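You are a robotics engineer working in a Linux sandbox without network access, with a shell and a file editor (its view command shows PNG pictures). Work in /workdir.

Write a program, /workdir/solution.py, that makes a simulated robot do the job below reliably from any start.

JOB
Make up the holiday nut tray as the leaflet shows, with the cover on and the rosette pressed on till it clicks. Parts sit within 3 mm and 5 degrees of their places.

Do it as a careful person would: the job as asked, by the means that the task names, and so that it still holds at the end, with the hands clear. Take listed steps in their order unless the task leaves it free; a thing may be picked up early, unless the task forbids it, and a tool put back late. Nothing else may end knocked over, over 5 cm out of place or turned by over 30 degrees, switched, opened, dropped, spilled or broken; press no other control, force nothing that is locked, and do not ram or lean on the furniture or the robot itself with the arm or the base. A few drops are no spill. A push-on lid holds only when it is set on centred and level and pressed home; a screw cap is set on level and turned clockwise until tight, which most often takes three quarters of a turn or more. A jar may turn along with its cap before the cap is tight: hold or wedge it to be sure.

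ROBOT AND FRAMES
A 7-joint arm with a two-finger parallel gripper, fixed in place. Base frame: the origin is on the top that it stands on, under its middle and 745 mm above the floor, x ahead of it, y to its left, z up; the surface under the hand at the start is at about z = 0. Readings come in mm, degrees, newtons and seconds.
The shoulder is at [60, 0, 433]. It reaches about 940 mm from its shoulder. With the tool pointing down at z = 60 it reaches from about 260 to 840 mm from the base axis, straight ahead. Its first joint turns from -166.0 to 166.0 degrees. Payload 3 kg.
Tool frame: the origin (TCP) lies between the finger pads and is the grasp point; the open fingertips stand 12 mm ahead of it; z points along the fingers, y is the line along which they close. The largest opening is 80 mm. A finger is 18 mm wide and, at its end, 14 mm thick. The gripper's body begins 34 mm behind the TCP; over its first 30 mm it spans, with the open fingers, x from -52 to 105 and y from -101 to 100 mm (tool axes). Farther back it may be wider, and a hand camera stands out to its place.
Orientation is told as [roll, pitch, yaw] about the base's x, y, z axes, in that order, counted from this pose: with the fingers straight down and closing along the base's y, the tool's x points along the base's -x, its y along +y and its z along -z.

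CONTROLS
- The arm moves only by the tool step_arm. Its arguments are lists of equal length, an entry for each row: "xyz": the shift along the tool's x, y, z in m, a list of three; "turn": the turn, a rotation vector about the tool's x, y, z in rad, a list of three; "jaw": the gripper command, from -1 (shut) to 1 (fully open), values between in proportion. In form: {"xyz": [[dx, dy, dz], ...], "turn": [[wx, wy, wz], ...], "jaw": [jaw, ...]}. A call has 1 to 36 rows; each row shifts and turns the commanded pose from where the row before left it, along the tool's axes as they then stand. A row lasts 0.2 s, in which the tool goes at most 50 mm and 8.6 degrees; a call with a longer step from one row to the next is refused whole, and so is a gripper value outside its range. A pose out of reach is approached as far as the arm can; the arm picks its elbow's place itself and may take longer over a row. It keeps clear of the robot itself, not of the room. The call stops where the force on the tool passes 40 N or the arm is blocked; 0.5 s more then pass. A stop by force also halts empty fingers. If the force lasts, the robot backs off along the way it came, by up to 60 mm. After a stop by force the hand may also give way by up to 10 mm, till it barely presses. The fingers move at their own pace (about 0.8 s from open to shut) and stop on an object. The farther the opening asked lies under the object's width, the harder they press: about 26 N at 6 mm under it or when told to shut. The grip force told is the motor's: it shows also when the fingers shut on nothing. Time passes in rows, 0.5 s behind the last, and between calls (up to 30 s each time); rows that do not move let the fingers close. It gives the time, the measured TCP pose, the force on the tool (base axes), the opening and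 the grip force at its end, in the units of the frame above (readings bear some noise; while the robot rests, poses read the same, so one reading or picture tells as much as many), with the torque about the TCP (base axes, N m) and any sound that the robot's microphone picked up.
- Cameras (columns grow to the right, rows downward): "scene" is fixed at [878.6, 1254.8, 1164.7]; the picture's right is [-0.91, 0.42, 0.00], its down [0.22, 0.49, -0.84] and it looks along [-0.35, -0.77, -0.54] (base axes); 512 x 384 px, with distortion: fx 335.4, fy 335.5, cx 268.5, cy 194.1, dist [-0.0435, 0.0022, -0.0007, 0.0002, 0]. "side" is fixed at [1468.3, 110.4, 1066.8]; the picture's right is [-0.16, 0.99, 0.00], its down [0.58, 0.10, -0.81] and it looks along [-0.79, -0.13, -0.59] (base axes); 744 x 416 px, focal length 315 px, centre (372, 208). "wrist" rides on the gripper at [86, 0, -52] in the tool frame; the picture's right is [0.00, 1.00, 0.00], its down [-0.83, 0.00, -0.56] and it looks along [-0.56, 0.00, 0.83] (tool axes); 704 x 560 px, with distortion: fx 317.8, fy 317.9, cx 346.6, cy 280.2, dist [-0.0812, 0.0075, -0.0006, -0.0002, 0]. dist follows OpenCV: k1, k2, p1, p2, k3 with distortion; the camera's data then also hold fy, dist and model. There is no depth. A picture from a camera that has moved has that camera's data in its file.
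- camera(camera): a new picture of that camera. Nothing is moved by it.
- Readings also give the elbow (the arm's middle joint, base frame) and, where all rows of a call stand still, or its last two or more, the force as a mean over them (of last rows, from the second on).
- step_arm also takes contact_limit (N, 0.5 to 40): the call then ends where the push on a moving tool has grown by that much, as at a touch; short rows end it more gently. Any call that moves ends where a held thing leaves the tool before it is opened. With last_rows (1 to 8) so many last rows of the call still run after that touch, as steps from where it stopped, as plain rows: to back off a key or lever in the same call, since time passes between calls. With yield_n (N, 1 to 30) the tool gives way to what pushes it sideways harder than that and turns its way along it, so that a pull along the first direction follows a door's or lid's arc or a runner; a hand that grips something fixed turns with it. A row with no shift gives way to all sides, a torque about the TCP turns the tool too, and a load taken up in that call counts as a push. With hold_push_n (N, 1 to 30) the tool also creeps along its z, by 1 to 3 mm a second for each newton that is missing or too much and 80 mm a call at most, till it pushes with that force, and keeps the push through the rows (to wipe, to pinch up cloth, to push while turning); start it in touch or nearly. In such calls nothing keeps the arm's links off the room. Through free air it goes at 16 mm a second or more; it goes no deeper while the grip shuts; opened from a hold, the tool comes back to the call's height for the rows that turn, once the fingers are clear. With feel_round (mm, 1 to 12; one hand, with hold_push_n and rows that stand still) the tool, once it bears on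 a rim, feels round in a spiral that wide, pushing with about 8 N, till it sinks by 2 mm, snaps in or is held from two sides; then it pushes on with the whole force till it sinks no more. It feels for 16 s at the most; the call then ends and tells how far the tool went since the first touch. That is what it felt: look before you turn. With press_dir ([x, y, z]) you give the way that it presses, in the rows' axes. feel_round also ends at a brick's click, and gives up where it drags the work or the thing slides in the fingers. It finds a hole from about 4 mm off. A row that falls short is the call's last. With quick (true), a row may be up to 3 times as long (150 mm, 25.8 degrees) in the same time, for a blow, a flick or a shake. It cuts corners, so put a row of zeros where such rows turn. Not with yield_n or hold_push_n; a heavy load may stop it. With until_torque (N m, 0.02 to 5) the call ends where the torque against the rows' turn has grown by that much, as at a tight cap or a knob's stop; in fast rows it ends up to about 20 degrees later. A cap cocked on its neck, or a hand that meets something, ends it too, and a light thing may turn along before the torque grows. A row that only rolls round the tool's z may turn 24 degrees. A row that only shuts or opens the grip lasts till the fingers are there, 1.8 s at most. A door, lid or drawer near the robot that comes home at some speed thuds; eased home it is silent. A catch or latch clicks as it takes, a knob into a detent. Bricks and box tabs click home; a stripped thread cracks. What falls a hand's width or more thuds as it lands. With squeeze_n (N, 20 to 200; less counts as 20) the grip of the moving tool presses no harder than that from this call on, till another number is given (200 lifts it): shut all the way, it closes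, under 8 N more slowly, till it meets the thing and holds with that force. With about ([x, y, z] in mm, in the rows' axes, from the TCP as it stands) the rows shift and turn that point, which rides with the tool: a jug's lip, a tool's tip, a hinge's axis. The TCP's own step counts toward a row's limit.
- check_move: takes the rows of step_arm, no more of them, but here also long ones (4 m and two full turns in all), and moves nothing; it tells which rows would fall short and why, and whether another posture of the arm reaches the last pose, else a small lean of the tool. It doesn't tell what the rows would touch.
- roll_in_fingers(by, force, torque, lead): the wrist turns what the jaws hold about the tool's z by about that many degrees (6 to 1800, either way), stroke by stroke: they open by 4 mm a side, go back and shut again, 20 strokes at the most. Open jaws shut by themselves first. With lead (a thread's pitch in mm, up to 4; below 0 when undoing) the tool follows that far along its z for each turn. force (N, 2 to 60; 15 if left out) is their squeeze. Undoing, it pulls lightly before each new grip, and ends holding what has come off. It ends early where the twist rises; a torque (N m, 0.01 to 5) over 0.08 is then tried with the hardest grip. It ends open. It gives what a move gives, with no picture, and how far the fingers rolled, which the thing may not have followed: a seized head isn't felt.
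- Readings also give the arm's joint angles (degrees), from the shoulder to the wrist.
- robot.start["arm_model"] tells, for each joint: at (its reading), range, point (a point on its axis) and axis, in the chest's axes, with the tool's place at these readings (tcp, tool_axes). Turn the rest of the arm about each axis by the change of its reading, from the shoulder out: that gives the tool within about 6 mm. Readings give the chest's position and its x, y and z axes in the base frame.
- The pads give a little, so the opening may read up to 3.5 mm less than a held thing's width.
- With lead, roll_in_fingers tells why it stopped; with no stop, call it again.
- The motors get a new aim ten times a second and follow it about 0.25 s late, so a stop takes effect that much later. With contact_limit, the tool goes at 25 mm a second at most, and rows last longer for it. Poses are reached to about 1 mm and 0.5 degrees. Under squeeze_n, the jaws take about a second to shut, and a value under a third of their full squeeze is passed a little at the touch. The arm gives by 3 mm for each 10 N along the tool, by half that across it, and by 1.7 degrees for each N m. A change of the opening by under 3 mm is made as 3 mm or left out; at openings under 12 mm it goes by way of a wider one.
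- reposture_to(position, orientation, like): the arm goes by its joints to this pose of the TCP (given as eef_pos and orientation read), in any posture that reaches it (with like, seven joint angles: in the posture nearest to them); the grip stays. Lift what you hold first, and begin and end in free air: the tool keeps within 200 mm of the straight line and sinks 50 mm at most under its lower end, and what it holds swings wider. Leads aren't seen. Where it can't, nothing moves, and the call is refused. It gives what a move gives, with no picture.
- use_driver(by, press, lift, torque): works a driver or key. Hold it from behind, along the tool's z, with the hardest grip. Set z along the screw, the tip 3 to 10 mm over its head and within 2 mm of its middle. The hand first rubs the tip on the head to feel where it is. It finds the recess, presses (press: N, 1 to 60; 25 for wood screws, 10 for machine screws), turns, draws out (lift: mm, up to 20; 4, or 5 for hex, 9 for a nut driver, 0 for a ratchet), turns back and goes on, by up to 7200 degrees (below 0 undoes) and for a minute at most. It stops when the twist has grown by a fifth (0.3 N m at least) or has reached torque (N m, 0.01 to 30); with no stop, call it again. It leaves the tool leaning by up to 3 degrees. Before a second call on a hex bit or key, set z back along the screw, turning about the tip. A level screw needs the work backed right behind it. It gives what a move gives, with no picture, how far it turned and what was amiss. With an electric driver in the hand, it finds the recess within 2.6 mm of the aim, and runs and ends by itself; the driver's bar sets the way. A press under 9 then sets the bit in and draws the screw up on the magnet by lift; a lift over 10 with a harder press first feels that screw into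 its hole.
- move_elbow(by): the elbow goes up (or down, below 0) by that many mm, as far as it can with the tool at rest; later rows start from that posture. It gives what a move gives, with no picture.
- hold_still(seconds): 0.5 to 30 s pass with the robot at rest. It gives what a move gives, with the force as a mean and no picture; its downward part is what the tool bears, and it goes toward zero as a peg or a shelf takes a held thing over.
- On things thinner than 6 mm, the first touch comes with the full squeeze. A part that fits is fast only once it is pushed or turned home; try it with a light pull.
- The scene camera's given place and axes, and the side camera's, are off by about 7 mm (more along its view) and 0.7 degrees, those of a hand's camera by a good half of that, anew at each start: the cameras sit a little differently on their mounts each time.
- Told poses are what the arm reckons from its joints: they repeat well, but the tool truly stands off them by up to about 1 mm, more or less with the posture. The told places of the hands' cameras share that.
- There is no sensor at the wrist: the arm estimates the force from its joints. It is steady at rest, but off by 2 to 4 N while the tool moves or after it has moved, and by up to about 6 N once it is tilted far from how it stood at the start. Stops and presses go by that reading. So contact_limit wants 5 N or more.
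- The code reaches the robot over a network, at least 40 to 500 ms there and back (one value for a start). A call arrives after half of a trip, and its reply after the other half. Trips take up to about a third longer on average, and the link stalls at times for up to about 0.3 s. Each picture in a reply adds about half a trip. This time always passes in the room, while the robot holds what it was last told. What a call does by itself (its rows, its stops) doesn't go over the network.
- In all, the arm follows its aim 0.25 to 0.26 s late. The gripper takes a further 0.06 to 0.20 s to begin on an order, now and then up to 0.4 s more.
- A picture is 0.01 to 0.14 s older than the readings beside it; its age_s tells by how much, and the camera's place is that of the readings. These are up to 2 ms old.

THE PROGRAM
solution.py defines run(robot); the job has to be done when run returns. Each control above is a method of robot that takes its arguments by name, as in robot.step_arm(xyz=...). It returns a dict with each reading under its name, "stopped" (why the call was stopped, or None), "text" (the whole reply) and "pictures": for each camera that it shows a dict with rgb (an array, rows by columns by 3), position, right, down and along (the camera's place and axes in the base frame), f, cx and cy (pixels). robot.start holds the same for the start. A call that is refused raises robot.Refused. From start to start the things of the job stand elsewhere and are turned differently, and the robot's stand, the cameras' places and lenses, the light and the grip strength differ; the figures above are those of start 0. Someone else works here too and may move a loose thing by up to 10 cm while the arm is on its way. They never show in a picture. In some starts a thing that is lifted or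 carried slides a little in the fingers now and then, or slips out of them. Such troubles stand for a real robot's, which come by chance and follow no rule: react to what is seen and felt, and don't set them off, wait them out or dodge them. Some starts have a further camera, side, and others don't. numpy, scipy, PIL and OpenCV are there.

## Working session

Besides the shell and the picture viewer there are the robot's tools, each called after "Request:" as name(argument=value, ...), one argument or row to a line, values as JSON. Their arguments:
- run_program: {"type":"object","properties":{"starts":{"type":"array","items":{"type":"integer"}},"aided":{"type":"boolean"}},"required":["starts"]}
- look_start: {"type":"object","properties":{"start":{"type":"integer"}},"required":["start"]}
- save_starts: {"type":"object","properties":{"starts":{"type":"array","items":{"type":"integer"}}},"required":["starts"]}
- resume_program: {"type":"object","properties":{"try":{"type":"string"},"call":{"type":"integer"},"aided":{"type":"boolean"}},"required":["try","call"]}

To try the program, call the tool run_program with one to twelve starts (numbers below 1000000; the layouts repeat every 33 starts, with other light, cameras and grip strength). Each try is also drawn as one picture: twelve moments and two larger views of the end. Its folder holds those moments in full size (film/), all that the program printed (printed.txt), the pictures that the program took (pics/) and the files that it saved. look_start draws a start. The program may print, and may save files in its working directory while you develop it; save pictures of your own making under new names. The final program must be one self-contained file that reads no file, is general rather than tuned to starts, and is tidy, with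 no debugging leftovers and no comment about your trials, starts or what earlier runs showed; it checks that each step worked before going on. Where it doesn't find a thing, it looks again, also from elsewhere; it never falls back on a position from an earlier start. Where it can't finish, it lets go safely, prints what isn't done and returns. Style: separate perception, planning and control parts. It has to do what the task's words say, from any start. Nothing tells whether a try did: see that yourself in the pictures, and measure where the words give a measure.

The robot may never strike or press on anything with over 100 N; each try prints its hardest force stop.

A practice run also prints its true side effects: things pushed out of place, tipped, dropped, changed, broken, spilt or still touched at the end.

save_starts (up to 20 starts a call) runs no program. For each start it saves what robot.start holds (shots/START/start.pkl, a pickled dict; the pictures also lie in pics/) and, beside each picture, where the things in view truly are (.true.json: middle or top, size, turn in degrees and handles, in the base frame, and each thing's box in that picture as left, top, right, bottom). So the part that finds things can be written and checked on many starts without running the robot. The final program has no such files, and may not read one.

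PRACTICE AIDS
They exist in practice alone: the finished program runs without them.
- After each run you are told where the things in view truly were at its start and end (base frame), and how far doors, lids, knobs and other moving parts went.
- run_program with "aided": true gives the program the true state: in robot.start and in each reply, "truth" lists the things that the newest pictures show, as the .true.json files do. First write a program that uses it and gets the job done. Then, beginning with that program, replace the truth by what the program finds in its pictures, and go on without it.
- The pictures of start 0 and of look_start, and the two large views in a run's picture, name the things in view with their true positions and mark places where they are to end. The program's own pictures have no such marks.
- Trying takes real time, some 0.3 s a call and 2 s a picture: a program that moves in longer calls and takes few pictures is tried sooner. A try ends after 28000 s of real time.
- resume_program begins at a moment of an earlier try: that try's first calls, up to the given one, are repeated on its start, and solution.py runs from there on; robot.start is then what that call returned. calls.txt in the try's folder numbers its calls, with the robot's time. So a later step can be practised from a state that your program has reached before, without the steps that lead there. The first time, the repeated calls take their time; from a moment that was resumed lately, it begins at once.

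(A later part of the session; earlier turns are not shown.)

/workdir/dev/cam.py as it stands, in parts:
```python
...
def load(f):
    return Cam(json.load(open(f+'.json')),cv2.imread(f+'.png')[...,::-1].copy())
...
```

```bash
cd /workdir && ls -la . src dev runs && cat src/00_head.py
```

```text
.:
total 48
drwxr-xr-x  8 agent agent 4096 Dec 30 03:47 .
drwxr-xr-x 22 root  root  4096 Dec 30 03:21 ..
drwxr-xr-x  2 agent agent 4096 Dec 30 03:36 dev
-rw-r--r--  1 agent agent 1629 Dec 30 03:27 lay.py
drwxr-xr-x  2 agent agent 4096 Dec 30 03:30 pics
drwxr-xr-x  6 agent agent 4096 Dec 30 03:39 runs
drwxr-xr-x 35 agent agent 4096 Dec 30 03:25 shots
-rw-r--r--  1 agent agent 5938 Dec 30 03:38 solution.py
drwxr-xr-x  2 agent agent 4096 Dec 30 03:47 src
drwxr-xr-x  3 agent agent 4096 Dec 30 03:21 start0

dev:
total 27760
drwxr-xr-x 2 agent agent     4096 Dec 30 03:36 .
drwxr-xr-x 8 agent agent     4096 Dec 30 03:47 ..
-rw-r--r-- 1 agent agent     2186 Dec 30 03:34 ba.py
-rw-r--r-- 1 agent agent     1313 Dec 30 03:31 cam.py
-rw-r--r-- 1 agent agent 28396372 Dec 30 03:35 cams0.pkl
-rw-r--r-- 1 agent agent     2419 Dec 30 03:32 lib0.py
-rw-r--r-- 1 agent agent      648 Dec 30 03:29 mont.py
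-rw-r--r-- 1 agent agent      970 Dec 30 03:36 orth.py

runs:
total 24
drwxr-xr-x 6 agent agent 4096 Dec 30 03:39 .
drwxr-xr-x 8 agent agent 4096 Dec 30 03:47 ..
drwxr-xr-x 3 agent agent 4096 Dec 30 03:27 003_start2
drwxr-xr-x 4 agent agent 4096 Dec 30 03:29 004_start0
drwxr-xr-x 4 agent agent 4096 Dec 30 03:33 005_start0
drwxr-xr-x 4 agent agent 4096 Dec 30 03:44 006_start6

src:
total 32
drwxr-xr-x 2 agent agent 4096 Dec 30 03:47 .
drwxr-xr-x 8 agent agent 4096 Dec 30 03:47 ..
-rw-r--r-- 1 agent agent 5281 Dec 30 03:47 00_head.py
-rw-r--r-- 1 agent agent 8609 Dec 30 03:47 30_planning.py
-rw-r--r-- 1 agent agent 2609 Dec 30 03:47 40_control.py
"""Makes up the holiday nut tray as its leaflet shows.

The file has five parts: the parts' shapes, perception (wrist camera), planning,
control, and the job's steps. Lengths are in mm and angles in degrees. A pose is
a 4x4 matrix; a part's own frame has its origin in the middle of its foot and z up.
"""
import itertools

import cv2
import numpy as np
from scipy import ndimage
from scipy.spatial.transform import Rotation

# =============================================================================
# The parts and the robot
# =============================================================================

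# The leaflet's three rows of cups, which run along the long dividers.
CUP_ROWS = (("red", "blue", "green"), ("white", "purple", "white"), ("green", "blue", "red"))

TRAY_SLAB = (111.0, 100.5)          # half sizes of the marble slab
TRAY_WALL_FOOT = (106.0, 95.5)      # outer face of the frame where it meets the slab
TRAY_WALL_TOP = (103.6, 93.1)       # outer face of the frame at its top
TRAY_INSIDE = (96.0, 85.5)
TRAY_FLOOR, TRAY_TOP = 14.0, 36.0
CELL = (64.0, 57.0)

DIVIDER_LENGTH = {"long": 198.5, "short": 177.5}
DIVIDER_HEIGHT, DIVIDER_THICKNESS = 22.0, 3.0
BOARD_TOP = 8.0

CUP_RADIUS, CUP_HEIGHT = 23.8, 38.0
COVER_HALF, COVER_HEIGHT = (108.5, 98.0), 44.0
KNOB_RADIUS, KNOB_TOP, PEG_RADIUS, PEG_TOP = 9.0, 60.0, 3.5, 67.0
ROSETTE_RADIUS, ROSETTE_HEIGHT = 21.0, 22.0
LEAFLET_SIZE, LEAFLET_LEAN = (430.0, 315.0), 30.0

SHOULDER = np.array([60.0, 0.0, 433.0])
BASE_PLATE = ((-215.0, 148.0), (-132.0, 132.0), (69.0, 101.0))
FULL_OPENING = 80.0
FINGERTIP = 12.0                    # how far the fingertips stand ahead of the TCP
UP = np.array([0.0, 0.0, 1.0])
HAND_DOWN = np.diag([-1.0, 1.0, -1.0, 1.0])


class Part:
    """A thing of the job: its kind, its variety (colour or length) and its pose."""

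    def __init__(self, kind, variety, pose):
        self.kind, self.variety, self.pose = kind, variety, pose
        self.placed = False

    def __str__(self):
        return f"{self.variety} {self.kind}".strip()

    @property
    def height(self):
        return {"tray": TRAY_TOP, "divider": DIVIDER_HEIGHT, "cup": CUP_HEIGHT,
                "cover": PEG_TOP, "rosette": ROSETTE_HEIGHT}[self.kind]

    @property
    def middle(self):
        return moved(self.pose, [0, 0, self.height / 2])


def shift(x=0.0, y=0.0, z=0.0):
    pose = np.eye(4)
    pose[:3, 3] = x, y, z
    return pose


def turn(x=0.0, y=0.0, z=0.0):
    """The turn given by a rotation vector in degrees."""
    pose = np.eye(4)
    pose[:3, :3] = cv2.Rodrigues(np.radians([x, y, z]).astype(float))[0]
    return pose


def inverse(pose):
    back = np.eye(4)
    back[:3, :3] = pose[:3, :3].T
    back[:3, 3] = -pose[:3, :3].T @ pose[:3, 3]
    return back


def moved(pose, points):
    return np.asarray(points, float) @ pose[:3, :3].T + pose[:3, 3]


def turn_vector(pose):
    return Rotation.from_matrix(pose[:3, :3]).as_rotvec(degrees=True)


def heading(vector):
    return np.degrees(np.arctan2(vector[1], vector[0]))


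def tilt(pose):
    return np.degrees(np.arccos(np.clip(pose[2, 2], -1, 1)))


def wrapped(angle, low=-180.0):
    return (angle - low) % 360.0 + low


def length(vector):
    return np.linalg.norm(vector, axis=-1)


def unit(vector):
    return vector / np.maximum(length(vector), 1e-9)[..., None]


def tool_pose(position, yaw, pitch=0.0, roll=0.0):
    """A positive pitch swings the fingers toward the camera's side and raises the camera."""
    return shift(*position) @ turn(z=yaw) @ turn(y=pitch) @ turn(x=roll) @ HAND_DOWN


def tool_angles(pose):
    """Yaw, pitch and roll of a tool pose."""
    return Rotation.from_matrix((pose @ HAND_DOWN)[:3, :3]).as_euler("ZYX", degrees=True)


def blend(start, goal, share):
    """The pose that lies this share of the straight way from start to goal."""
    pose = start @ turn(*(share * turn_vector(inverse(start) @ goal)))
    pose[:3, 3] = start[:3, 3] + share * (goal[:3, 3] - start[:3, 3])
    return pose


def ring(radius, z, count):
    angle = np.arange(count) * 2 * np.pi / count
    return np.c_[radius * np.cos(angle), radius * np.sin(angle), np.full(count, float(z))]


def segment(start, end, spacing):
    start, end = np.asarray(start, float), np.asarray(end, float)
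    return np.linspace(start, end, max(2, int(length(end - start) / spacing) + 1))


def rectangle(half, z, spacing):
    corners = [(half[0], half[1], z), (-half[0], half[1], z),
               (-half[0], -half[1], z), (half[0], -half[1], z)]
    return np.vstack([segment(corners[i - 1], corners[i], spacing) for i in range(4)])


def hand_boxes(opening):
    """The gripper as boxes (x, y, z ranges in the tool frame), the fingers first."""
    gap = opening / 2
    boxes = []
    for near, far, x, z in ((0, 14, 9, (-8, FINGERTIP)), (3, 21, 10, (-20, -8)),
                            (8, 27, 11, (-34, -20))):
        boxes += [((-x, x), (gap + near, gap + far), z), ((-x, x), (-gap - far, -gap - near), z)]
    boxes += [((-22, 22), (-101, 101), (-50, -34)), ((-32, 32), (-101, 101), (-105, -50)),
              ((-52, -22), (-18, 18), (-90, -43)), ((68, 117), (-23, 23), (-90, -38)),
              ((30, 90), (-10, 10), (-120, -65)), ((-52, 52), (-52, 52), (-290, -105))]
    return np.array(boxes, float)
```

```bash
cd /workdir && cat src/30_planning.py src/40_control.py
```

```text
# =============================================================================
# Planning
# =============================================================================

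WRIST_RANGE = (-112.0, 202.0)       # tool yaw against the arm's direction that joint 7 allows
WRIST_REACH = 717.0                 # from the shoulder to the wrist's centre
CARRY_BOTTOM = 62.0                 # a carried part's foot passes over everything in the tray


def part_boxes(part):
    """A carried part as boxes in its own frame."""
    if part.kind == "divider":
        half = DIVIDER_LENGTH[part.variety] / 2
        return np.array([((-half, half), (-1.5, 1.5), (0, DIVIDER_HEIGHT))])
    if part.kind == "cover":
        x, y = COVER_HALF
        return np.array([((-x, x), (-y, y), (0, COVER_HEIGHT))])
    radius = CUP_RADIUS if part.kind == "cup" else ROSETTE_RADIUS
    wide, narrow = 0.92 * radius, 0.5 * radius
    return np.array([((-wide, wide), (-narrow, narrow), (0, part.height)),
                     ((-narrow, narrow), (-wide, wide), (0, part.height))])


def part_points(part):
    """Points on the surfaces of a part that the hand could touch, in the base frame."""
    if part.kind == "cup":
        points = [ring(CUP_RADIUS, 38, 24), ring(CUP_RADIUS, 24, 24), ring(21, 11, 20),
                  ring(19, 0, 20), ring(11, 38, 6), ring(9, 0, 5)]
    elif part.kind == "rosette":
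        points = [ring(ROSETTE_RADIUS, 10, 20), ring(14, 18, 12), ring(4, 22, 4), ring(8, 0, 6)]
    elif part.kind == "divider":
        half = DIVIDER_LENGTH[part.variety] / 2
        points = [segment((-half, 0, z), (half, 0, z), 6) for z in (0, 11, DIVIDER_HEIGHT)]
    elif part.kind == "tray":
        points = [rectangle(TRAY_WALL_TOP, TRAY_TOP, 6), rectangle(TRAY_INSIDE, TRAY_TOP, 6),
                  rectangle(TRAY_WALL_FOOT, 24, 8), rectangle(TRAY_SLAB, TRAY_FLOOR, 8)]
        points += [rectangle(np.multiply(TRAY_INSIDE, share), TRAY_FLOOR, 12)
                   for share in np.linspace(0.1, 0.9, 7)]
    else:
        points = [rectangle(COVER_HALF, z, 8) for z in (0, 22, COVER_HEIGHT)]
        points += [rectangle(np.multiply(COVER_HALF, share), COVER_HEIGHT, 11)
                   for share in np.linspace(0.12, 0.89, 8)]
        points += [ring(KNOB_RADIUS, KNOB_TOP, 10), ring(PEG_RADIUS, PEG_TOP, 3)]
    return moved(part.pose, np.vstack(points))


def base_points():
    """Points on the robot's plate and column."""
    (x0, x1), (y0, y1), (z0, z1) = BASE_PLATE
    half, middle = np.array([x1 - x0, y1 - y0]) / 2, [(x0 + x1) / 2, 0, 0]
    points = [rectangle(half, z, 8) + middle for z in (z0, (z0 + z1) / 2, z1)]
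    points += [rectangle(half - inset, z1, 12) + middle for inset in (15, 30, 45)]
    points += [ring(75, z, 36) + [SHOULDER[0], 0, 0] for z in range(10, 420, 25)]
    return np.vstack(points)


def leaflet_points(pose):
    width, height = LEAFLET_SIZE
    return moved(pose, np.vstack([segment((-width / 2, y, 0), (width / 2, y, 0), 14)
                                  for y in np.arange(0, height + 1, 15)]))


def box_distance(boxes, points):
    """Each point's signed distance from the nearest of the boxes."""
    outside = np.abs(points[:, None] - boxes.mean(axis=2)) - np.diff(boxes, axis=2)[..., 0] / 2
    return (length(np.maximum(outside, 0)) + np.minimum(outside.max(axis=2), 0)).min(axis=1)


def box_corners(boxes):
    return np.array([corner for box in boxes for corner in itertools.product(*box)])


class Obstacles:
    """What the hand, and a part in it, have to keep clear of."""

    def __init__(self, scene, without=()):
        groups = [(base_points(), 3.0)]
        if scene.leaflet is not None:
            groups.append((leaflet_points(scene.leaflet), 10.0))
        groups += [(part_points(part), 0.0) for part in scene.parts if part not in without]
        self.points = np.vstack([points for points, _ in groups])
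        self.margins = np.concatenate([np.full(len(points), m) for points, m in groups])

    def clearance(self, pose, boxes):
        """The room left round these boxes of a body at this pose, up to 30 mm."""
        local = moved(inverse(pose), self.points)
        near = np.all((local > boxes[:, :, 0].min(axis=0) - 40)
                      & (local < boxes[:, :, 1].max(axis=0) + 40), axis=1)
        if not near.any():
            return 30.0
        return min(30.0, (box_distance(boxes, local[near]) - self.margins[near]).min())

    def hand_clearance(self, pose, opening):
        boxes = hand_boxes(opening)
        over_table = moved(pose, box_corners(boxes[2:]))[:, 2].min() - BOARD_TOP
        return min(self.clearance(pose, boxes), over_table)

    def way_clearance(self, poses, opening, part=None, hold=None):
        room = min(self.hand_clearance(pose, opening) for pose in poses)
        if part is not None:
            boxes = part_boxes(part)
            room = min([room] + [self.clearance(pose @ hold, boxes) for pose in poses])
        return room


def polar(pose):
    """A tool pose as radius, azimuth, height, yaw against the arm, pitch and roll."""
    offset = pose[:3, 3] - SHOULDER
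    yaw, pitch, roll = tool_angles(pose)
    azimuth = heading(offset)
    return np.array([length(offset[:2]), azimuth, pose[2, 3],
                     wrapped(yaw - azimuth, np.mean(WRIST_RANGE) - 180), pitch, roll])


def from_polar(radius, azimuth, z, swivel, pitch=0.0, roll=0.0):
    x, y, _ = moved(turn(z=azimuth), [radius, 0, 0]) + SHOULDER
    return tool_pose((x, y, z), azimuth + swivel, pitch, roll)


def strain(pose):
    """How awkward a tool pose is for the arm: 0 at ease, infinite when out of reach."""
    axis = pose[:3, 2]
    flange = pose[:3, 3] - 207 * axis - SHOULDER
    across = flange - (flange @ axis) * axis
    stretch = np.hypot(length(across) - 88, flange @ axis)
    outward = unit(across) @ pose[:3, :3]
    swivel = wrapped(heading([-outward[0], -outward[1]]) * -1, np.mean(WRIST_RANGE) - 180)
    to_end = min(swivel - WRIST_RANGE[0], WRIST_RANGE[1] - swivel)
    if stretch > WRIST_REACH or to_end < 0:
        return np.inf
    return max(0, stretch - 690) + max(0, 235 - stretch) / 3 + max(0, 25 - to_end)


def arc(start, goal, rise=0.0, widen=0.0, lag=0.0):
    """A way round the robot's base, arched up and outward, with its turn early or late."""
    a, b = polar(start), polar(goal)
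    span = np.abs(b - a)
    count = int(max(length(goal[:3, 3] - start[:3, 3]) / 22, span[3:].max() / 9,
                    (abs(rise) + abs(widen)) / 12)) + 2
    poses = []
    for share in np.linspace(0, 1, count + 1):
        point = a + share * (b - a)
        arch = np.sin(np.pi * share)
        point[0] += widen * arch
        point[2] += rise * min(1.0, 2.5 * arch)
        point[3] -= lag * arch / np.pi * (b[3] - a[3])
        poses.append(from_polar(*point))
    return poses


def ways(start, goal, obstacles, opening, part=None, hold=None):
    """Ways from start to goal that touch nothing, the most direct first."""
    needed = min(6.0, obstacles.way_clearance([start, goal], opening, part, hold) - 0.5)
    shapes = itertools.product((0, 25, 60, 120, 220), (0, 40, -40, 90), (0, 1, -1))
    for rise, widen, lag in sorted(shapes, key=lambda s: s[0] + 0.6 * abs(s[1]) + 15 * abs(s[2])):
        poses = arc(start, goal, rise, widen, lag)
        if all(obstacles.way_clearance([pose], opening, part, hold) >= needed for pose in poses):
            yield poses


def paced(poses, step, angle_step=7.5):
    """Rows along the poses, with steps of at most this size and gentle ends."""
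    costs = [max(length(b[:3, 3] - a[:3, 3]) / step,
                 length(turn_vector(inverse(a) @ b)) / angle_step, 1e-6)
             for a, b in zip(poses, poses[1:])]
    along = np.r_[0, np.cumsum(costs)]
    for count in itertools.count(1):
        rows = np.arange(count)
        speeds = np.minimum(1, 0.4 * (1 + np.minimum(rows, rows[::-1])))
        if speeds.sum() >= along[-1]:
            break
    marks = np.interp(np.cumsum(speeds) / speeds.sum() * along[-1], along, np.arange(len(poses)))
    indices = np.minimum(marks.astype(int), len(poses) - 2)
    return [blend(poses[i], poses[i + 1], mark - i) for i, mark in zip(indices, marks)]


def slot_pose(variety, side):
    """Where a divider sits in the tray."""
    if variety == "long":
        return shift(0, side * CELL[1] / 2, TRAY_FLOOR)
    return shift(side * CELL[0] / 2, 0, TRAY_FLOOR) @ turn(z=90)


def cell_pose(row, column):
    """Where a cup sits in the tray; row 0 is the leaflet's far row, column 0 its left."""
    return shift((column - 1) * CELL[0], (1 - row) * CELL[1], TRAY_FLOOR)
# =============================================================================
# Control
# =============================================================================

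MAX_ROWS = 36


class Arm:
    """Moves the tool through poses and keeps track of the commanded pose."""

    def __init__(self, robot):
        self.robot, self.state = robot, robot.start
        self.aim = self.pose
        self.opening = FULL_OPENING
        self.sounds = ""

    @property
    def pose(self):
        roll, pitch, yaw = self.state["orientation"]
        return tool_pose(self.state["eef_pos"], yaw, pitch, roll)

    @property
    def gap(self):
        return self.state["finger_gap"]

    def rows(self, poses):
        steps = [inverse(a) @ b for a, b in zip([self.aim] + poses, poses)]
        return dict(xyz=[(step[:3, 3] / 1000).tolist() for step in steps],
                    turn=[np.radians(turn_vector(step)).tolist() for step in steps],
                    jaw=[2 * self.opening / FULL_OPENING - 1] * len(steps))

    def reaches(self, poses):
        """Whether the arm can follow these poses from where it stands."""
        try:
            reply = self.robot.check_move(**self.rows(poses))
        except self.robot.Refused:
            return False
        return "fall short" not in reply["text"]

    def follow(self, poses, **options):
        """Runs one row for each pose. True if the tool got to the last one unstopped."""
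        self.sounds = ""
        for first in range(0, len(poses), MAX_ROWS):
            chunk = poses[first:first + MAX_ROWS]
            self.state = self.robot.step_arm(**self.rows(chunk), **options)
            self.sounds += str(self.state.get("heard") or "")
            miss = inverse(chunk[-1]) @ self.pose
            if self.state["stopped"] or length(miss[:3, 3]) > 5 or length(turn_vector(miss)) > 3:
                self.aim = self.pose
                return False
            self.aim = blend(chunk[-1], self.pose, 0.15)
        return True

    def straight(self, goal, step=40.0, **options):
        return self.follow(paced([self.aim, goal], step), **options)

    def set_opening(self, opening):
        self.opening = float(np.clip(opening, 0, FULL_OPENING))
        self.follow([self.aim])

    def trim(self, goal):
        """Brings the measured pose as close to the goal as the joints resolve."""
        for _ in range(3):
            miss = inverse(self.pose) @ goal
            if length(miss[:3, 3]) < 0.55 and length(turn_vector(miss)) < 0.3:
                return
            if not self.straight(self.aim @ miss):
                return
```

```bash
cd /workdir && cat solution.py dev/lib0.py dev/cam.py lay.py
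```

```text
import numpy as np, cv2, pickle
from scipy.spatial.transform import Rotation as Rot
R0=np.diag([-1.,1,-1])
def rpy2R(o): return Rot.from_euler('xyz',o,degrees=True).as_matrix()@R0
def R2rpy(R): return Rot.from_matrix(R@R0).as_euler('xyz',degrees=True)
def toolR(yaw,pitch=0,roll=0): return rpy2R([roll,pitch,yaw])
CAM=np.array([86,0,-52.]); ALONG=np.array([-.5605,0,.8281])
class Arm:
    def __init__(s,robot):
        s.r=robot; s.last=robot.start; s.p=np.array(s.last['eef_pos']); s.R=rpy2R(s.last['orientation']); s.jaw=1.0; s.n=0
    def meas(s): return np.array(s.last['eef_pos']),rpy2R(s.last['orientation'])
    def move(s,p,R=None,jaw=None,step=40,astep=8,hold=0,**kw):
        p=np.array(p,float); R=s.R if R is None else R
        if jaw is not None: s.jaw=jaw
        rv=Rot.from_matrix(s.R.T@R).as_rotvec()
        n=max(1,int(np.ceil(np.linalg.norm(p-s.p)/step)),int(np.ceil(np.degrees(np.linalg.norm(rv))/astep)))
        xyz=[];turn=[];Rc=s.R
        for i in range(n):
            xyz.append((Rc.T@(p-s.p)/n/1000).tolist()); turn.append((rv/n).tolist()); Rc=Rc@Rot.from_rotvec(rv/n).as_matrix()
        xyz+=[[0,0,0]]*hold; turn+=[[0,0,0]]*hold
        for i in range(0,len(xyz),36):
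            s.last=s.r.step_arm(xyz=xyz[i:i+36],turn=turn[i:i+36],jaw=[s.jaw]*len(xyz[i:i+36]),**kw)
            if s.last['stopped']: break
        if s.last['stopped']: s.p,s.R=s.meas()
        else: s.p,s.R=p,R
        print('move',np.round(p,1),np.round(R2rpy(R),1),'->',s.last['eef_pos'],s.last['orientation'],s.last['contact_force'],s.last['finger_gap'],s.last['stopped'],s.last['joint angles'],list(s.last.get('pictures',{})),s.last['time'])
        return s.last
    def look(s,target,dist,yaw,pitch=0):
        R=toolR(yaw,pitch)
        p=np.array(target,float)-dist*(R@ALONG)-R@CAM
        s.move(p,R,hold=1)
        return s.shot()
    def shot(s,c='wrist'):
        r=s.r.camera(camera=c); return r['pictures'][c]
def rows_between(p0,R0_,way):
    xyz=[];turn=[]
    for p,R in way:
        p=np.array(p,float)
        xyz.append((R0_.T@(p-p0)/1000).tolist()); turn.append(Rot.from_matrix(R0_.T@R).as_rotvec().tolist()); p0,R0_=p,R
    return dict(xyz=xyz,turn=turn,jaw=[1.0]*len(xyz))
def lean(yaw,az,t):
    "tool of given yaw, fingers leaned by t toward azimuth az"
    ax=np.array([np.sin(np.radians(az)),-np.cos(np.radians(az)),0])
    return Rot.from_rotvec(ax*np.radians(t)).as_matrix()@toolR(yaw)
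def run(robot):
    a=Arm(robot); T=robot.start['truth']
    get=lambda n:[t for t in T if t['name']==n]
    def say(): print('   ',{k:v for k,v in a.last.items() if k not in('truth','pictures','text','chest position','chest axes','elbow','joint angles',"joints allow a turn about the tool's z of",'eef_pos','orientation','contact_force','stopped','time')})
    def jaw(mm,**kw):
        a.move(a.p,jaw=mm/40-1,**kw); say()
    # hand seen from the scene camera
    a.move([420,380,420],toolR(90),hold=1); a.shot('scene')
    a.move([420,420,420],toolR(0),hold=1); a.shot('scene')
    a.move([400,440,380],toolR(0,0,0),hold=1); a.shot('scene')
    tr=get('marble tray')[0]; c=np.array(tr['centre'][:2]+[0]); ty=tr['yaw']+180
    ex=np.array([np.cos(np.radians(ty)),np.sin(np.radians(ty)),0]); ey=np.array([-ex[1],ex[0],0]); ez=np.array([0,0,1.])
    for name,yaw,offs,half in (('long divider',ty,[28.5*ey,-28.5*ey],99.3),('short divider',ty-90,[32*ex,-32*ex],88.8)):
      for k,(d,off) in enumerate(zip(get(name),offs)):
        p=np.array(d['centre'][:2]+[0.])
        a.move(p+130*ez,toolR(-45),jaw=-0.4,hold=1); a.shot()
        a.move(p+30*ez,hold=1); a.shot()
        jaw(0); a.shot()
        a.move(p+90*ez,step=15,hold=1); a.shot()
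        q=c+off
        a.move(q+90*ez,toolR(yaw),hold=1); a.shot()
        f=np.array([np.cos(np.radians(yaw)),np.sin(np.radians(yaw)),0])
        # far end low
        a.move(q+66*ez-1.5*f,toolR(yaw,2.6),hold=1); a.shot()
        a.move(q+56.3*ez-1.5*f,step=4,contact_limit=6); say()
        a.move(q+56.3*ez+1.5*f,step=1.5,hold=2); say(); a.shot()
        a.move(q+51*ez+1.0*f,toolR(yaw),step=2,contact_limit=8); say()
        a.move(q+44*ez,step=3,contact_limit=8); say()
        a.move(q+32*ez,step=3,contact_limit=8); say(); a.shot()
        jaw(22); a.move(a.p+[0,0,80],hold=1); a.shot()
    for name,cell in (('hazelnut cup',(-64,57)),('chickpea cup',(0,57)),('raisin cup',(-64,0))):
        d=sorted(get(name),key=lambda t:np.hypot(*t['centre'][:2]))[0]; p=np.array(d['centre']); 
        a.move(p+[0,0,110],toolR(20),jaw=0.8,hold=1); a.shot()
        a.move(p+[0,0,19-1],hold=1); a.shot(); jaw(0); a.shot()
        a.move(p+[0,0,90],step=15,hold=1); a.shot()
        q=c+cell[0]*ex+cell[1]*ey
        a.move(q+105*ez,toolR(ty-42),hold=1); a.shot()
        a.move(q+58*ez,step=15,hold=1); a.shot()
        a.move(q+47*ez,step=3,contact_limit=5); say(); jaw(56); a.move(a.p+[0,0,80],hold=1); a.shot()
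    d=get('tray cover')[0]; p=np.array(d['centre'][:2]+[0.])
    a.move([400,-150,170],toolR(45),hold=1)
    a.move(p+130*ez,toolR(45),jaw=0,hold=1); a.shot()
    a.move(p+66*ez,hold=1); a.shot(); jaw(0); a.shot()
    a.move(p+125*ez,step=10,hold=1); a.shot()
    a.move([380,-150,125],hold=0)
    a.move(c+125*ez,toolR(45+ty-(d['yaw']+180)),step=25,hold=1); a.shot()
    a.move(c+100*ez,step=10,hold=1); a.shot()
    a.move(c+68*ez,step=4,contact_limit=8); say(); a.shot(); jaw(40); a.move(a.p+[0,0,70],hold=1); a.shot()
    d=get('rosette')[0]; p=np.array(d['centre'][:2]+[0.])
    a.move([400,0,140],toolR(150),hold=1)
    a.move(p+70*ez,toolR(170),jaw=0.7,hold=1); a.shot()
    a.move(p+20*ez,hold=1); a.shot(); jaw(0); a.shot()
    a.move(p+60*ez,step=10,hold=1); a.shot()
    a.move([380,0,110],hold=0)
    a.move(c+110*ez,hold=1); a.shot()
    a.move(c+98*ez,hold=1); a.shot()
    a.move(c+75*ez,step=3,contact_limit=30); say(); print(a.last['text']); a.shot(); jaw(70); a.move(a.p+[0,0,70],hold=1); a.shot()
    a.move([430,0,200],toolR(90,30),hold=1); a.shot()
import numpy as np, cv2, pickle
from scipy.spatial.transform import Rotation as Rot
R0=np.diag([-1.,1,-1])
def rpy2R(o): return Rot.from_euler('xyz',o,degrees=True).as_matrix()@R0
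def R2rpy(R): return Rot.from_matrix(R@R0).as_euler('xyz',degrees=True)
def toolR(yaw,pitch=0,roll=0): return rpy2R([roll,pitch,yaw])
CAM=np.array([86,0,-52.]); ALONG=np.array([-.5605,0,.8281])
class Arm:
    def __init__(s,robot):
        s.r=robot; s.last=robot.start; s.p=np.array(s.last['eef_pos']); s.R=rpy2R(s.last['orientation']); s.jaw=1.0; s.n=0
    def meas(s): return np.array(s.last['eef_pos']),rpy2R(s.last['orientation'])
    def move(s,p,R=None,jaw=None,step=40,astep=8,hold=0,**kw):
        p=np.array(p,float); R=s.R if R is None else R
        if jaw is not None: s.jaw=jaw
        rv=Rot.from_matrix(s.R.T@R).as_rotvec()
        n=max(1,int(np.ceil(np.linalg.norm(p-s.p)/step)),int(np.ceil(np.degrees(np.linalg.norm(rv))/astep)))
        xyz=[];turn=[];Rc=s.R
        for i in range(n):
            xyz.append((Rc.T@(p-s.p)/n/1000).tolist()); turn.append((rv/n).tolist()); Rc=Rc@Rot.from_rotvec(rv/n).as_matrix()
        xyz+=[[0,0,0]]*hold; turn+=[[0,0,0]]*hold
        for i in range(0,len(xyz),36):
            s.last=s.r.step_arm(xyz=xyz[i:i+36],turn=turn[i:i+36],jaw=[s.jaw]*len(xyz[i:i+36]),**kw)
            if s.last['stopped']: break
        if s.last['stopped']: s.p,s.R=s.meas()
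        else: s.p,s.R=p,R
        print('move',np.round(p,1),np.round(R2rpy(R),1),'->',s.last['eef_pos'],s.last['orientation'],s.last['contact_force'],s.last['finger_gap'],s.last['stopped'],s.last['joint angles'],list(s.last.get('pictures',{})),s.last['time'])
        return s.last
    def look(s,target,dist,yaw,pitch=0):
        R=toolR(yaw,pitch)
        p=np.array(target,float)-dist*(R@ALONG)-R@CAM
        s.move(p,R,hold=1)
        return s.shot()
    def shot(s,c='wrist'):
        r=s.r.camera(camera=c); return r['pictures'][c]
def rows_between(p0,R0_,way):
    xyz=[];turn=[]
    for p,R in way:
        p=np.array(p,float)
        xyz.append((R0_.T@(p-p0)/1000).tolist()); turn.append(Rot.from_matrix(R0_.T@R).as_rotvec().tolist()); p0,R0_=p,R
    return dict(xyz=xyz,turn=turn,jaw=[1.0]*len(xyz))
def lean(yaw,az,t):
    "tool of given yaw, fingers leaned by t toward azimuth az"
    ax=np.array([np.sin(np.radians(az)),-np.cos(np.radians(az)),0])
    return Rot.from_rotvec(ax*np.radians(t)).as_matrix()@toolR(yaw)
import numpy as np, cv2, json
class Cam:
    def __init__(s,d,rgb=None):
        s.p=np.array(d['position'],float); R=np.array([d['right'],d['down'],d['along']],float).T
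        u,_,v=np.linalg.svd(R); s.R=u@v
        s.f=d['f']; s.fy=d.get('fy',d['f']); s.cx=d['cx']; s.cy=d['cy']; s.dist=np.array(d.get('dist',[0]*5),float); s.rgb=d.get('rgb',rgb)
        s.K=np.array([[s.f,0,s.cx],[0,s.fy,s.cy],[0,0,1]])
    def proj(s,P):
        q=(np.asarray(P,float)-s.p)@s.R; x=q[...,0]/q[...,2]; y=q[...,1]/q[...,2]; r=x*x+y*y; k1,k2,p1,p2,k3=s.dist
        g=1+r*(k1+r*(k2+r*k3))
        return np.stack([s.f*(x*g+2*p1*x*y+p2*(r+2*x*x))+s.cx,s.fy*(y*g+p1*(r+2*y*y)+2*p2*x*y)+s.cy],-1)
    def ray(s,uv):
        n=cv2.undistortPointsIter(np.array(uv,float).reshape(-1,1,2),s.K,s.dist,None,None,(3,30,1e-9)).reshape(-1,2)
        return np.c_[n,np.ones(len(n))]@s.R.T
    def onz(s,uv,z):
        r=s.ray(uv); return s.p+r*((z-s.p[2])/r[:,2])[:,None]
def load(f):
    return Cam(json.load(open(f+'.json')),cv2.imread(f+'.png')[...,::-1].copy())
def ortho(c,o,ex,ey,xr,yr,res):
    xs=np.arange(xr[0],xr[1],res); ys=np.arange(yr[1],yr[0],-res)
    P=np.array(o)+xs[None,:,None]*np.array(ex)+ys[:,None,None]*np.array(ey)
    uv=c.proj(P).astype(np.float32)
    return cv2.remap(c.rgb,uv[...,0],uv[...,1],cv2.INTER_CUBIC)
import json,glob,pickle,numpy as np
def things(s):
    th={}
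    for c in ['scene','side','wrist']:
        try: d=json.load(open(f'shots/{s}/pics/000_{c}.true.json'))
        except: continue
        for t in d['things']:
            th.setdefault((t['name'],tuple(t['centre'])),t)
    return list(th.values())
if __name__=='__main__':
  for s in range(33):
    th=things(s)
    d=pickle.load(open(f'shots/{s}/start.pkl','rb'))
    L=np.array([t['centre'][:2] for t in th if t['name']=='long divider']); S=np.array([t['centre'][:2] for t in th if t['name']=='short divider'])
    yaw=[t['yaw'] for t in th if t['name']=='long divider'][0]
    a=np.radians(yaw); v=np.array([np.cos(a),np.sin(a)]); u=np.array([v[1],-v[0]])
    o=L.mean(0)
    f=lambda p:[int(round((np.array(p[:2])-o)@u)),int(round((np.array(p[:2])-o)@v))]
    g=lambda n:([t for t in th if t['name']==n]+[dict(centre=[0,0,0],yaw=0,tilt=-1,foot_top_z=[0,0])])[0]
    tr,cv,ro=g('marble tray'),g('tray cover'),g('rosette')
    cups=[t for t in th if 'cup' in t['name']]
    C=np.array([c['centre'][:2] for c in cups]); D=np.linalg.norm(C[:,None]-C[None],axis=2)+1e3*np.eye(len(C))
    w=lambda x:int((x-yaw+180)%360-180)
    print(s,len(th),len(d['pictures']),'yaw',yaw,'base',f([0,0]),'S',f(S.mean(0)),'tray',f(tr['centre']),w(tr['yaw']),'r%d'%np.hypot(*tr['centre'][:2]),'cov',f(cv['centre']),w(cv['yaw']),cv['tilt'],'r%d'%np.hypot(*cv['centre'][:2]),'ros',f(ro['centre']),ro['tilt'],ro['foot_top_z'][0],'r%d'%np.hypot(*ro['centre'][:2]),'cups r %d..%d'%(np.hypot(*C.T).min(),np.hypot(*C.T).max()),'dmin %d'%D.min(),[int(c['tilt']) for c in cups if c['tilt']])
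```

```bash
cd /workdir && python3 lay.py; ls runs/006_start6/pics | head -5; cat runs/006_start6/pics/004_wrist.json 2>/dev/null | head -40; python3 -c "
import json
d=json.load(open('shots/0/pics/000_scene.true.json'))
print(d.keys())
for t in d['things'][:4]: print(t)
"
```

```text
0 16 3 yaw -45.0 base [571, -266] S [351, 35] tray [179, -7] -92 r469 cov [526, 67] 178 0 r336 ros [332, -108] 0 8.0 r285 cups r 667..891 dmin 71 [20]
1 16 3 yaw -90.0 base [571, -266] S [352, 35] tray [184, 5] -90 r472 cov [521, 0] -90 0 r270 ros [350, -134] 0 8.0 r257 cups r 684..891 dmin 78 []
2 16 3 yaw 0.0 base [121, -316] S [352, 35] tray [178, -19] -168 r302 cov [521, 0] -90 0 r509 ros [364, -131] 0 8.0 r305 cups r 261..613 dmin 80 [15]
3 16 3 yaw -45.0 base [571, -316] S [352, 35] tray [178, -2] -92 r503 cov [521, 0] -90 0 r320 ros [353, -106] 0 8.0 r303 cups r 616..897 dmin 82 [14]
4 16 3 yaw -45.0 base [521, -315] S [352, 35] tray [176, 6] -90 r471 cov [521, 0] -90 0 r315 ros [329, -143] 0 0.0 r258 cups r 546..884 dmin 75 [15, 13]
5 16 3 yaw -45.0 base [521, -315] S [352, 35] tray [160, 13] 90 r488 cov [521, 0] -90 0 r315 ros [355, -115] 0 8.0 r260 cups r 569..868 dmin 73 [15]
6 16 3 yaw -45.0 base [521, -315] S [352, 35] tray [183, 8] -88 r468 cov [521, 0] -90 0 r315 ros [352, -105] 0 8.0 r269 cups r 652..838 dmin 76 []
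7 16 3 yaw 0.0 base [121, -316] S [352, 35] tray [183, 9] -2 r330 cov [521, 0] -90 0 r509 ros [352, -106] 0 8.0 r312 cups r 312..602 dmin 76 [15, 20]
8 16 3 yaw -45.0 base [521, -315] S [352, 35] tray [161, -20] -3 r466 cov [521, 0] -90 0 r315 ros [345, -131] 0 8.0 r255 cups r 641..895 dmin 91 [18]
9 16 3 yaw -45.0 base [571, -266] S [351, 35] tray [185, -32] -92 r450 cov [528, 52] -4 0 r320 ros [346, -132] 0 8.0 r261 cups r 691..899 dmin 75 [17]
10 16 3 yaw -45.0 base [521, -315] S [352, 35] tray [163, 28] -90 r496 cov [521, 0] -90 0 r315 ros [344, -112] 0 8.0 r269 cups r 670..876 dmin 66 []
11 16 3 yaw -45.0 base [521, -316] S [352, 35] tray [183, -10] -90 r455 cov [521, 0] -90 0 r315 ros [352, -106] 0 8.0 r269 cups r 634..886 dmin 80 []
12 16 3 yaw -45.0 base [521, -315] S [352, 35] tray [164, 8] -90 r481 cov [521, 0] -90 0 r315 ros [352, -105] 0 8.0 r269 cups r 639..855 dmin 70 []
13 16 3 yaw -45.0 base [521, -315] S [352, 35] tray [176, 6] -90 r471 cov [521, 0] -90 0 r315 ros [352, -105] 0 8.0 r269 cups r 652..886 dmin 74 []
14 16 3 yaw -45.0 base [221, -316] S [351, 35] tray [186, -20] -91 r298 cov [521, 0] -90 0 r436 ros [359, -127] 0 8.0 r233 cups r 382..656 dmin 74 []
15 16 3 yaw -45.0 base [521, -316] S [352, 35] tray [182, -39] -88 r437 cov [521, 0] -90 0 r315 ros [352, -106] 0 8.0 r269 cups r 639..896 dmin 71 []
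16 16 3 yaw -45.0 base [521, -316] S [352, 35] tray [167, 16] -89 r485 cov [521, 0] -90 0 r315 ros [330, -119] 0 8.0 r274 cups r 652..907 dmin 79 []
17 16 3 yaw -45.0 base [521, -315] S [352, 35] tray [175, -42] -11 r440 cov [521, 0] -90 0 r315 ros [342, -147] 29 -9.0 r246 cups r 621..894 dmin 75 [22]
18 16 3 yaw -45.0 base [521, -315] S [352, 35] tray [168, -37] -92 r449 cov [521, 0] -90 0 r315 ros [345, -124] 0 8.0 r260 cups r 652..910 dmin 74 []
19 16 3 yaw -45.0 base [221, -316] S [351, 35] tray [165, -14] -89 r307 cov [521, 0] -90 0 r436 ros [221, -316] -1 0 r0 cups r 361..636 dmin 67 []
20 16 3 yaw -45.0 base [521, -315] S [352, 35] tray [175, -25] 83 r451 cov [521, 0] -90 0 r315 ros [352, -105] 0 8.0 r269 cups r 626..881 dmin 70 [22]
21 16 3 yaw -45.0 base [521, -315] S [352, 35] tray [171, -32] -91 r450 cov [521, 0] -90 0 r315 ros [352, -105] 0 8.0 r269 cups r 638..868 dmin 63 []
22 16 3 yaw -45.0 base [521, -316] S [352, 35] tray [176, -37] -12 r443 cov [521, 0] -90 0 r315 ros [352, -106] 0 8.0 r269 cups r 626..878 dmin 78 [15]
23 16 3 yaw -45.0 base [521, -315] S [352, 35] tray [176, 6] -90 r471 cov [521, 0] -90 0 r315 ros [352, -105] 0 8.0 r269 cups r 617..885 dmin 79 [15]
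24 16 3 yaw -45.0 base [571, -266] S [352, 35] tray [180, 5] -88 r475 cov [521, 0] -90 0 r270 ros [361, -146] 35 -11.0 r241 cups r 722..892 dmin 72 [14]
25 16 3 yaw 0.0 base [221, -316] S [352, 35] tray [180, -30] -94 r288 cov [522, 61] 177 0 r482 ros [352, -106] 0 8.0 r247 cups r 347..677 dmin 70 [14, 17]
26 16 3 yaw -45.0 base [521, -315] S [352, 35] tray [175, 9] -92 r474 cov [521, 0] -90 0 r315 ros [369, -104] 0 8.0 r260 cups r 665..889 dmin 71 [15]
27 16 3 yaw -45.0 base [521, -315] S [352, 35] tray [175, -47] -91 r438 cov [521, 0] -90 0 r315 ros [352, -105] 0 8.0 r269 cups r 648..894 dmin 68 []
28 16 3 yaw -45.0 base [521, -315] S [352, 35] tray [180, -25] -92 r448 cov [521, 0] -90 0 r315 ros [344, -130] 0 8.0 r256 cups r 632..907 dmin 68 [15]
29 16 3 yaw -45.0 base [521, -316] S [352, 35] tray [169, -14] -177 r463 cov [521, 0] -90 0 r315 ros [352, -106] 0 8.0 r269 cups r 574..908 dmin 91 [15, 15, 21]
30 16 3 yaw -45.0 base [571, -266] S [351, 35] tray [177, 8] -89 r479 cov [521, 0] -90 0 r270 ros [339, -115] 0 8.0 r275 cups r 685..892 dmin 74 [12]
31 16 3 yaw -90.0 base [521, -316] S [352, 35] tray [182, -14] -93 r454 cov [521, 0] -90 0 r316 ros [364, -123] 0 8.0 r248 cups r 643..891 dmin 70 []
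32 16 3 yaw -90.0 base [571, -266] S [352, 35] tray [184, 24] -90 r483 cov [521, 0] -90 0 r270 ros [359, -122] 0 8.0 r256 cups r 711..891 dmin 75 []
000_scene.json
000_scene.png
000_side.json
000_side.png
000_wrist.json
dict_keys(['time_s', 'things'])
{'name': 'marble tray', 'centre': [460.0, 94.0, 18.0], 'size': [222.0, 201.0, 36.0], 'yaw': -137.0, 'tilt': 0, 'foot_top_z': [0.0, 36.0], 'box': [216, 237, 272, 281]}
{'name': 'long divider', 'centre': [605.0, 229.0, 19.0], 'size': [199.0, 3.0, 22.0], 'yaw': -45.0, 'tilt': 0, 'foot_top_z': [8.0, 30.0], 'box': [205, 279, 246, 294]}
{'name': 'short divider', 'centre': [381.0, -44.0, 19.0], 'size': [178.0, 3.0, 22.0], 'yaw': -45.0, 'tilt': 0, 'foot_top_z': [8.0, 30.0], 'box': [233, 231, 264, 242]}
{'name': 'long divider', 'centre': [578.0, 202.0, 19.0], 'size': [199.0, 3.0, 22.0], 'yaw': -45.0, 'tilt': 0, 'foot_top_z': [8.0, 30.0], 'box': [209, 273, 250, 288]}
```

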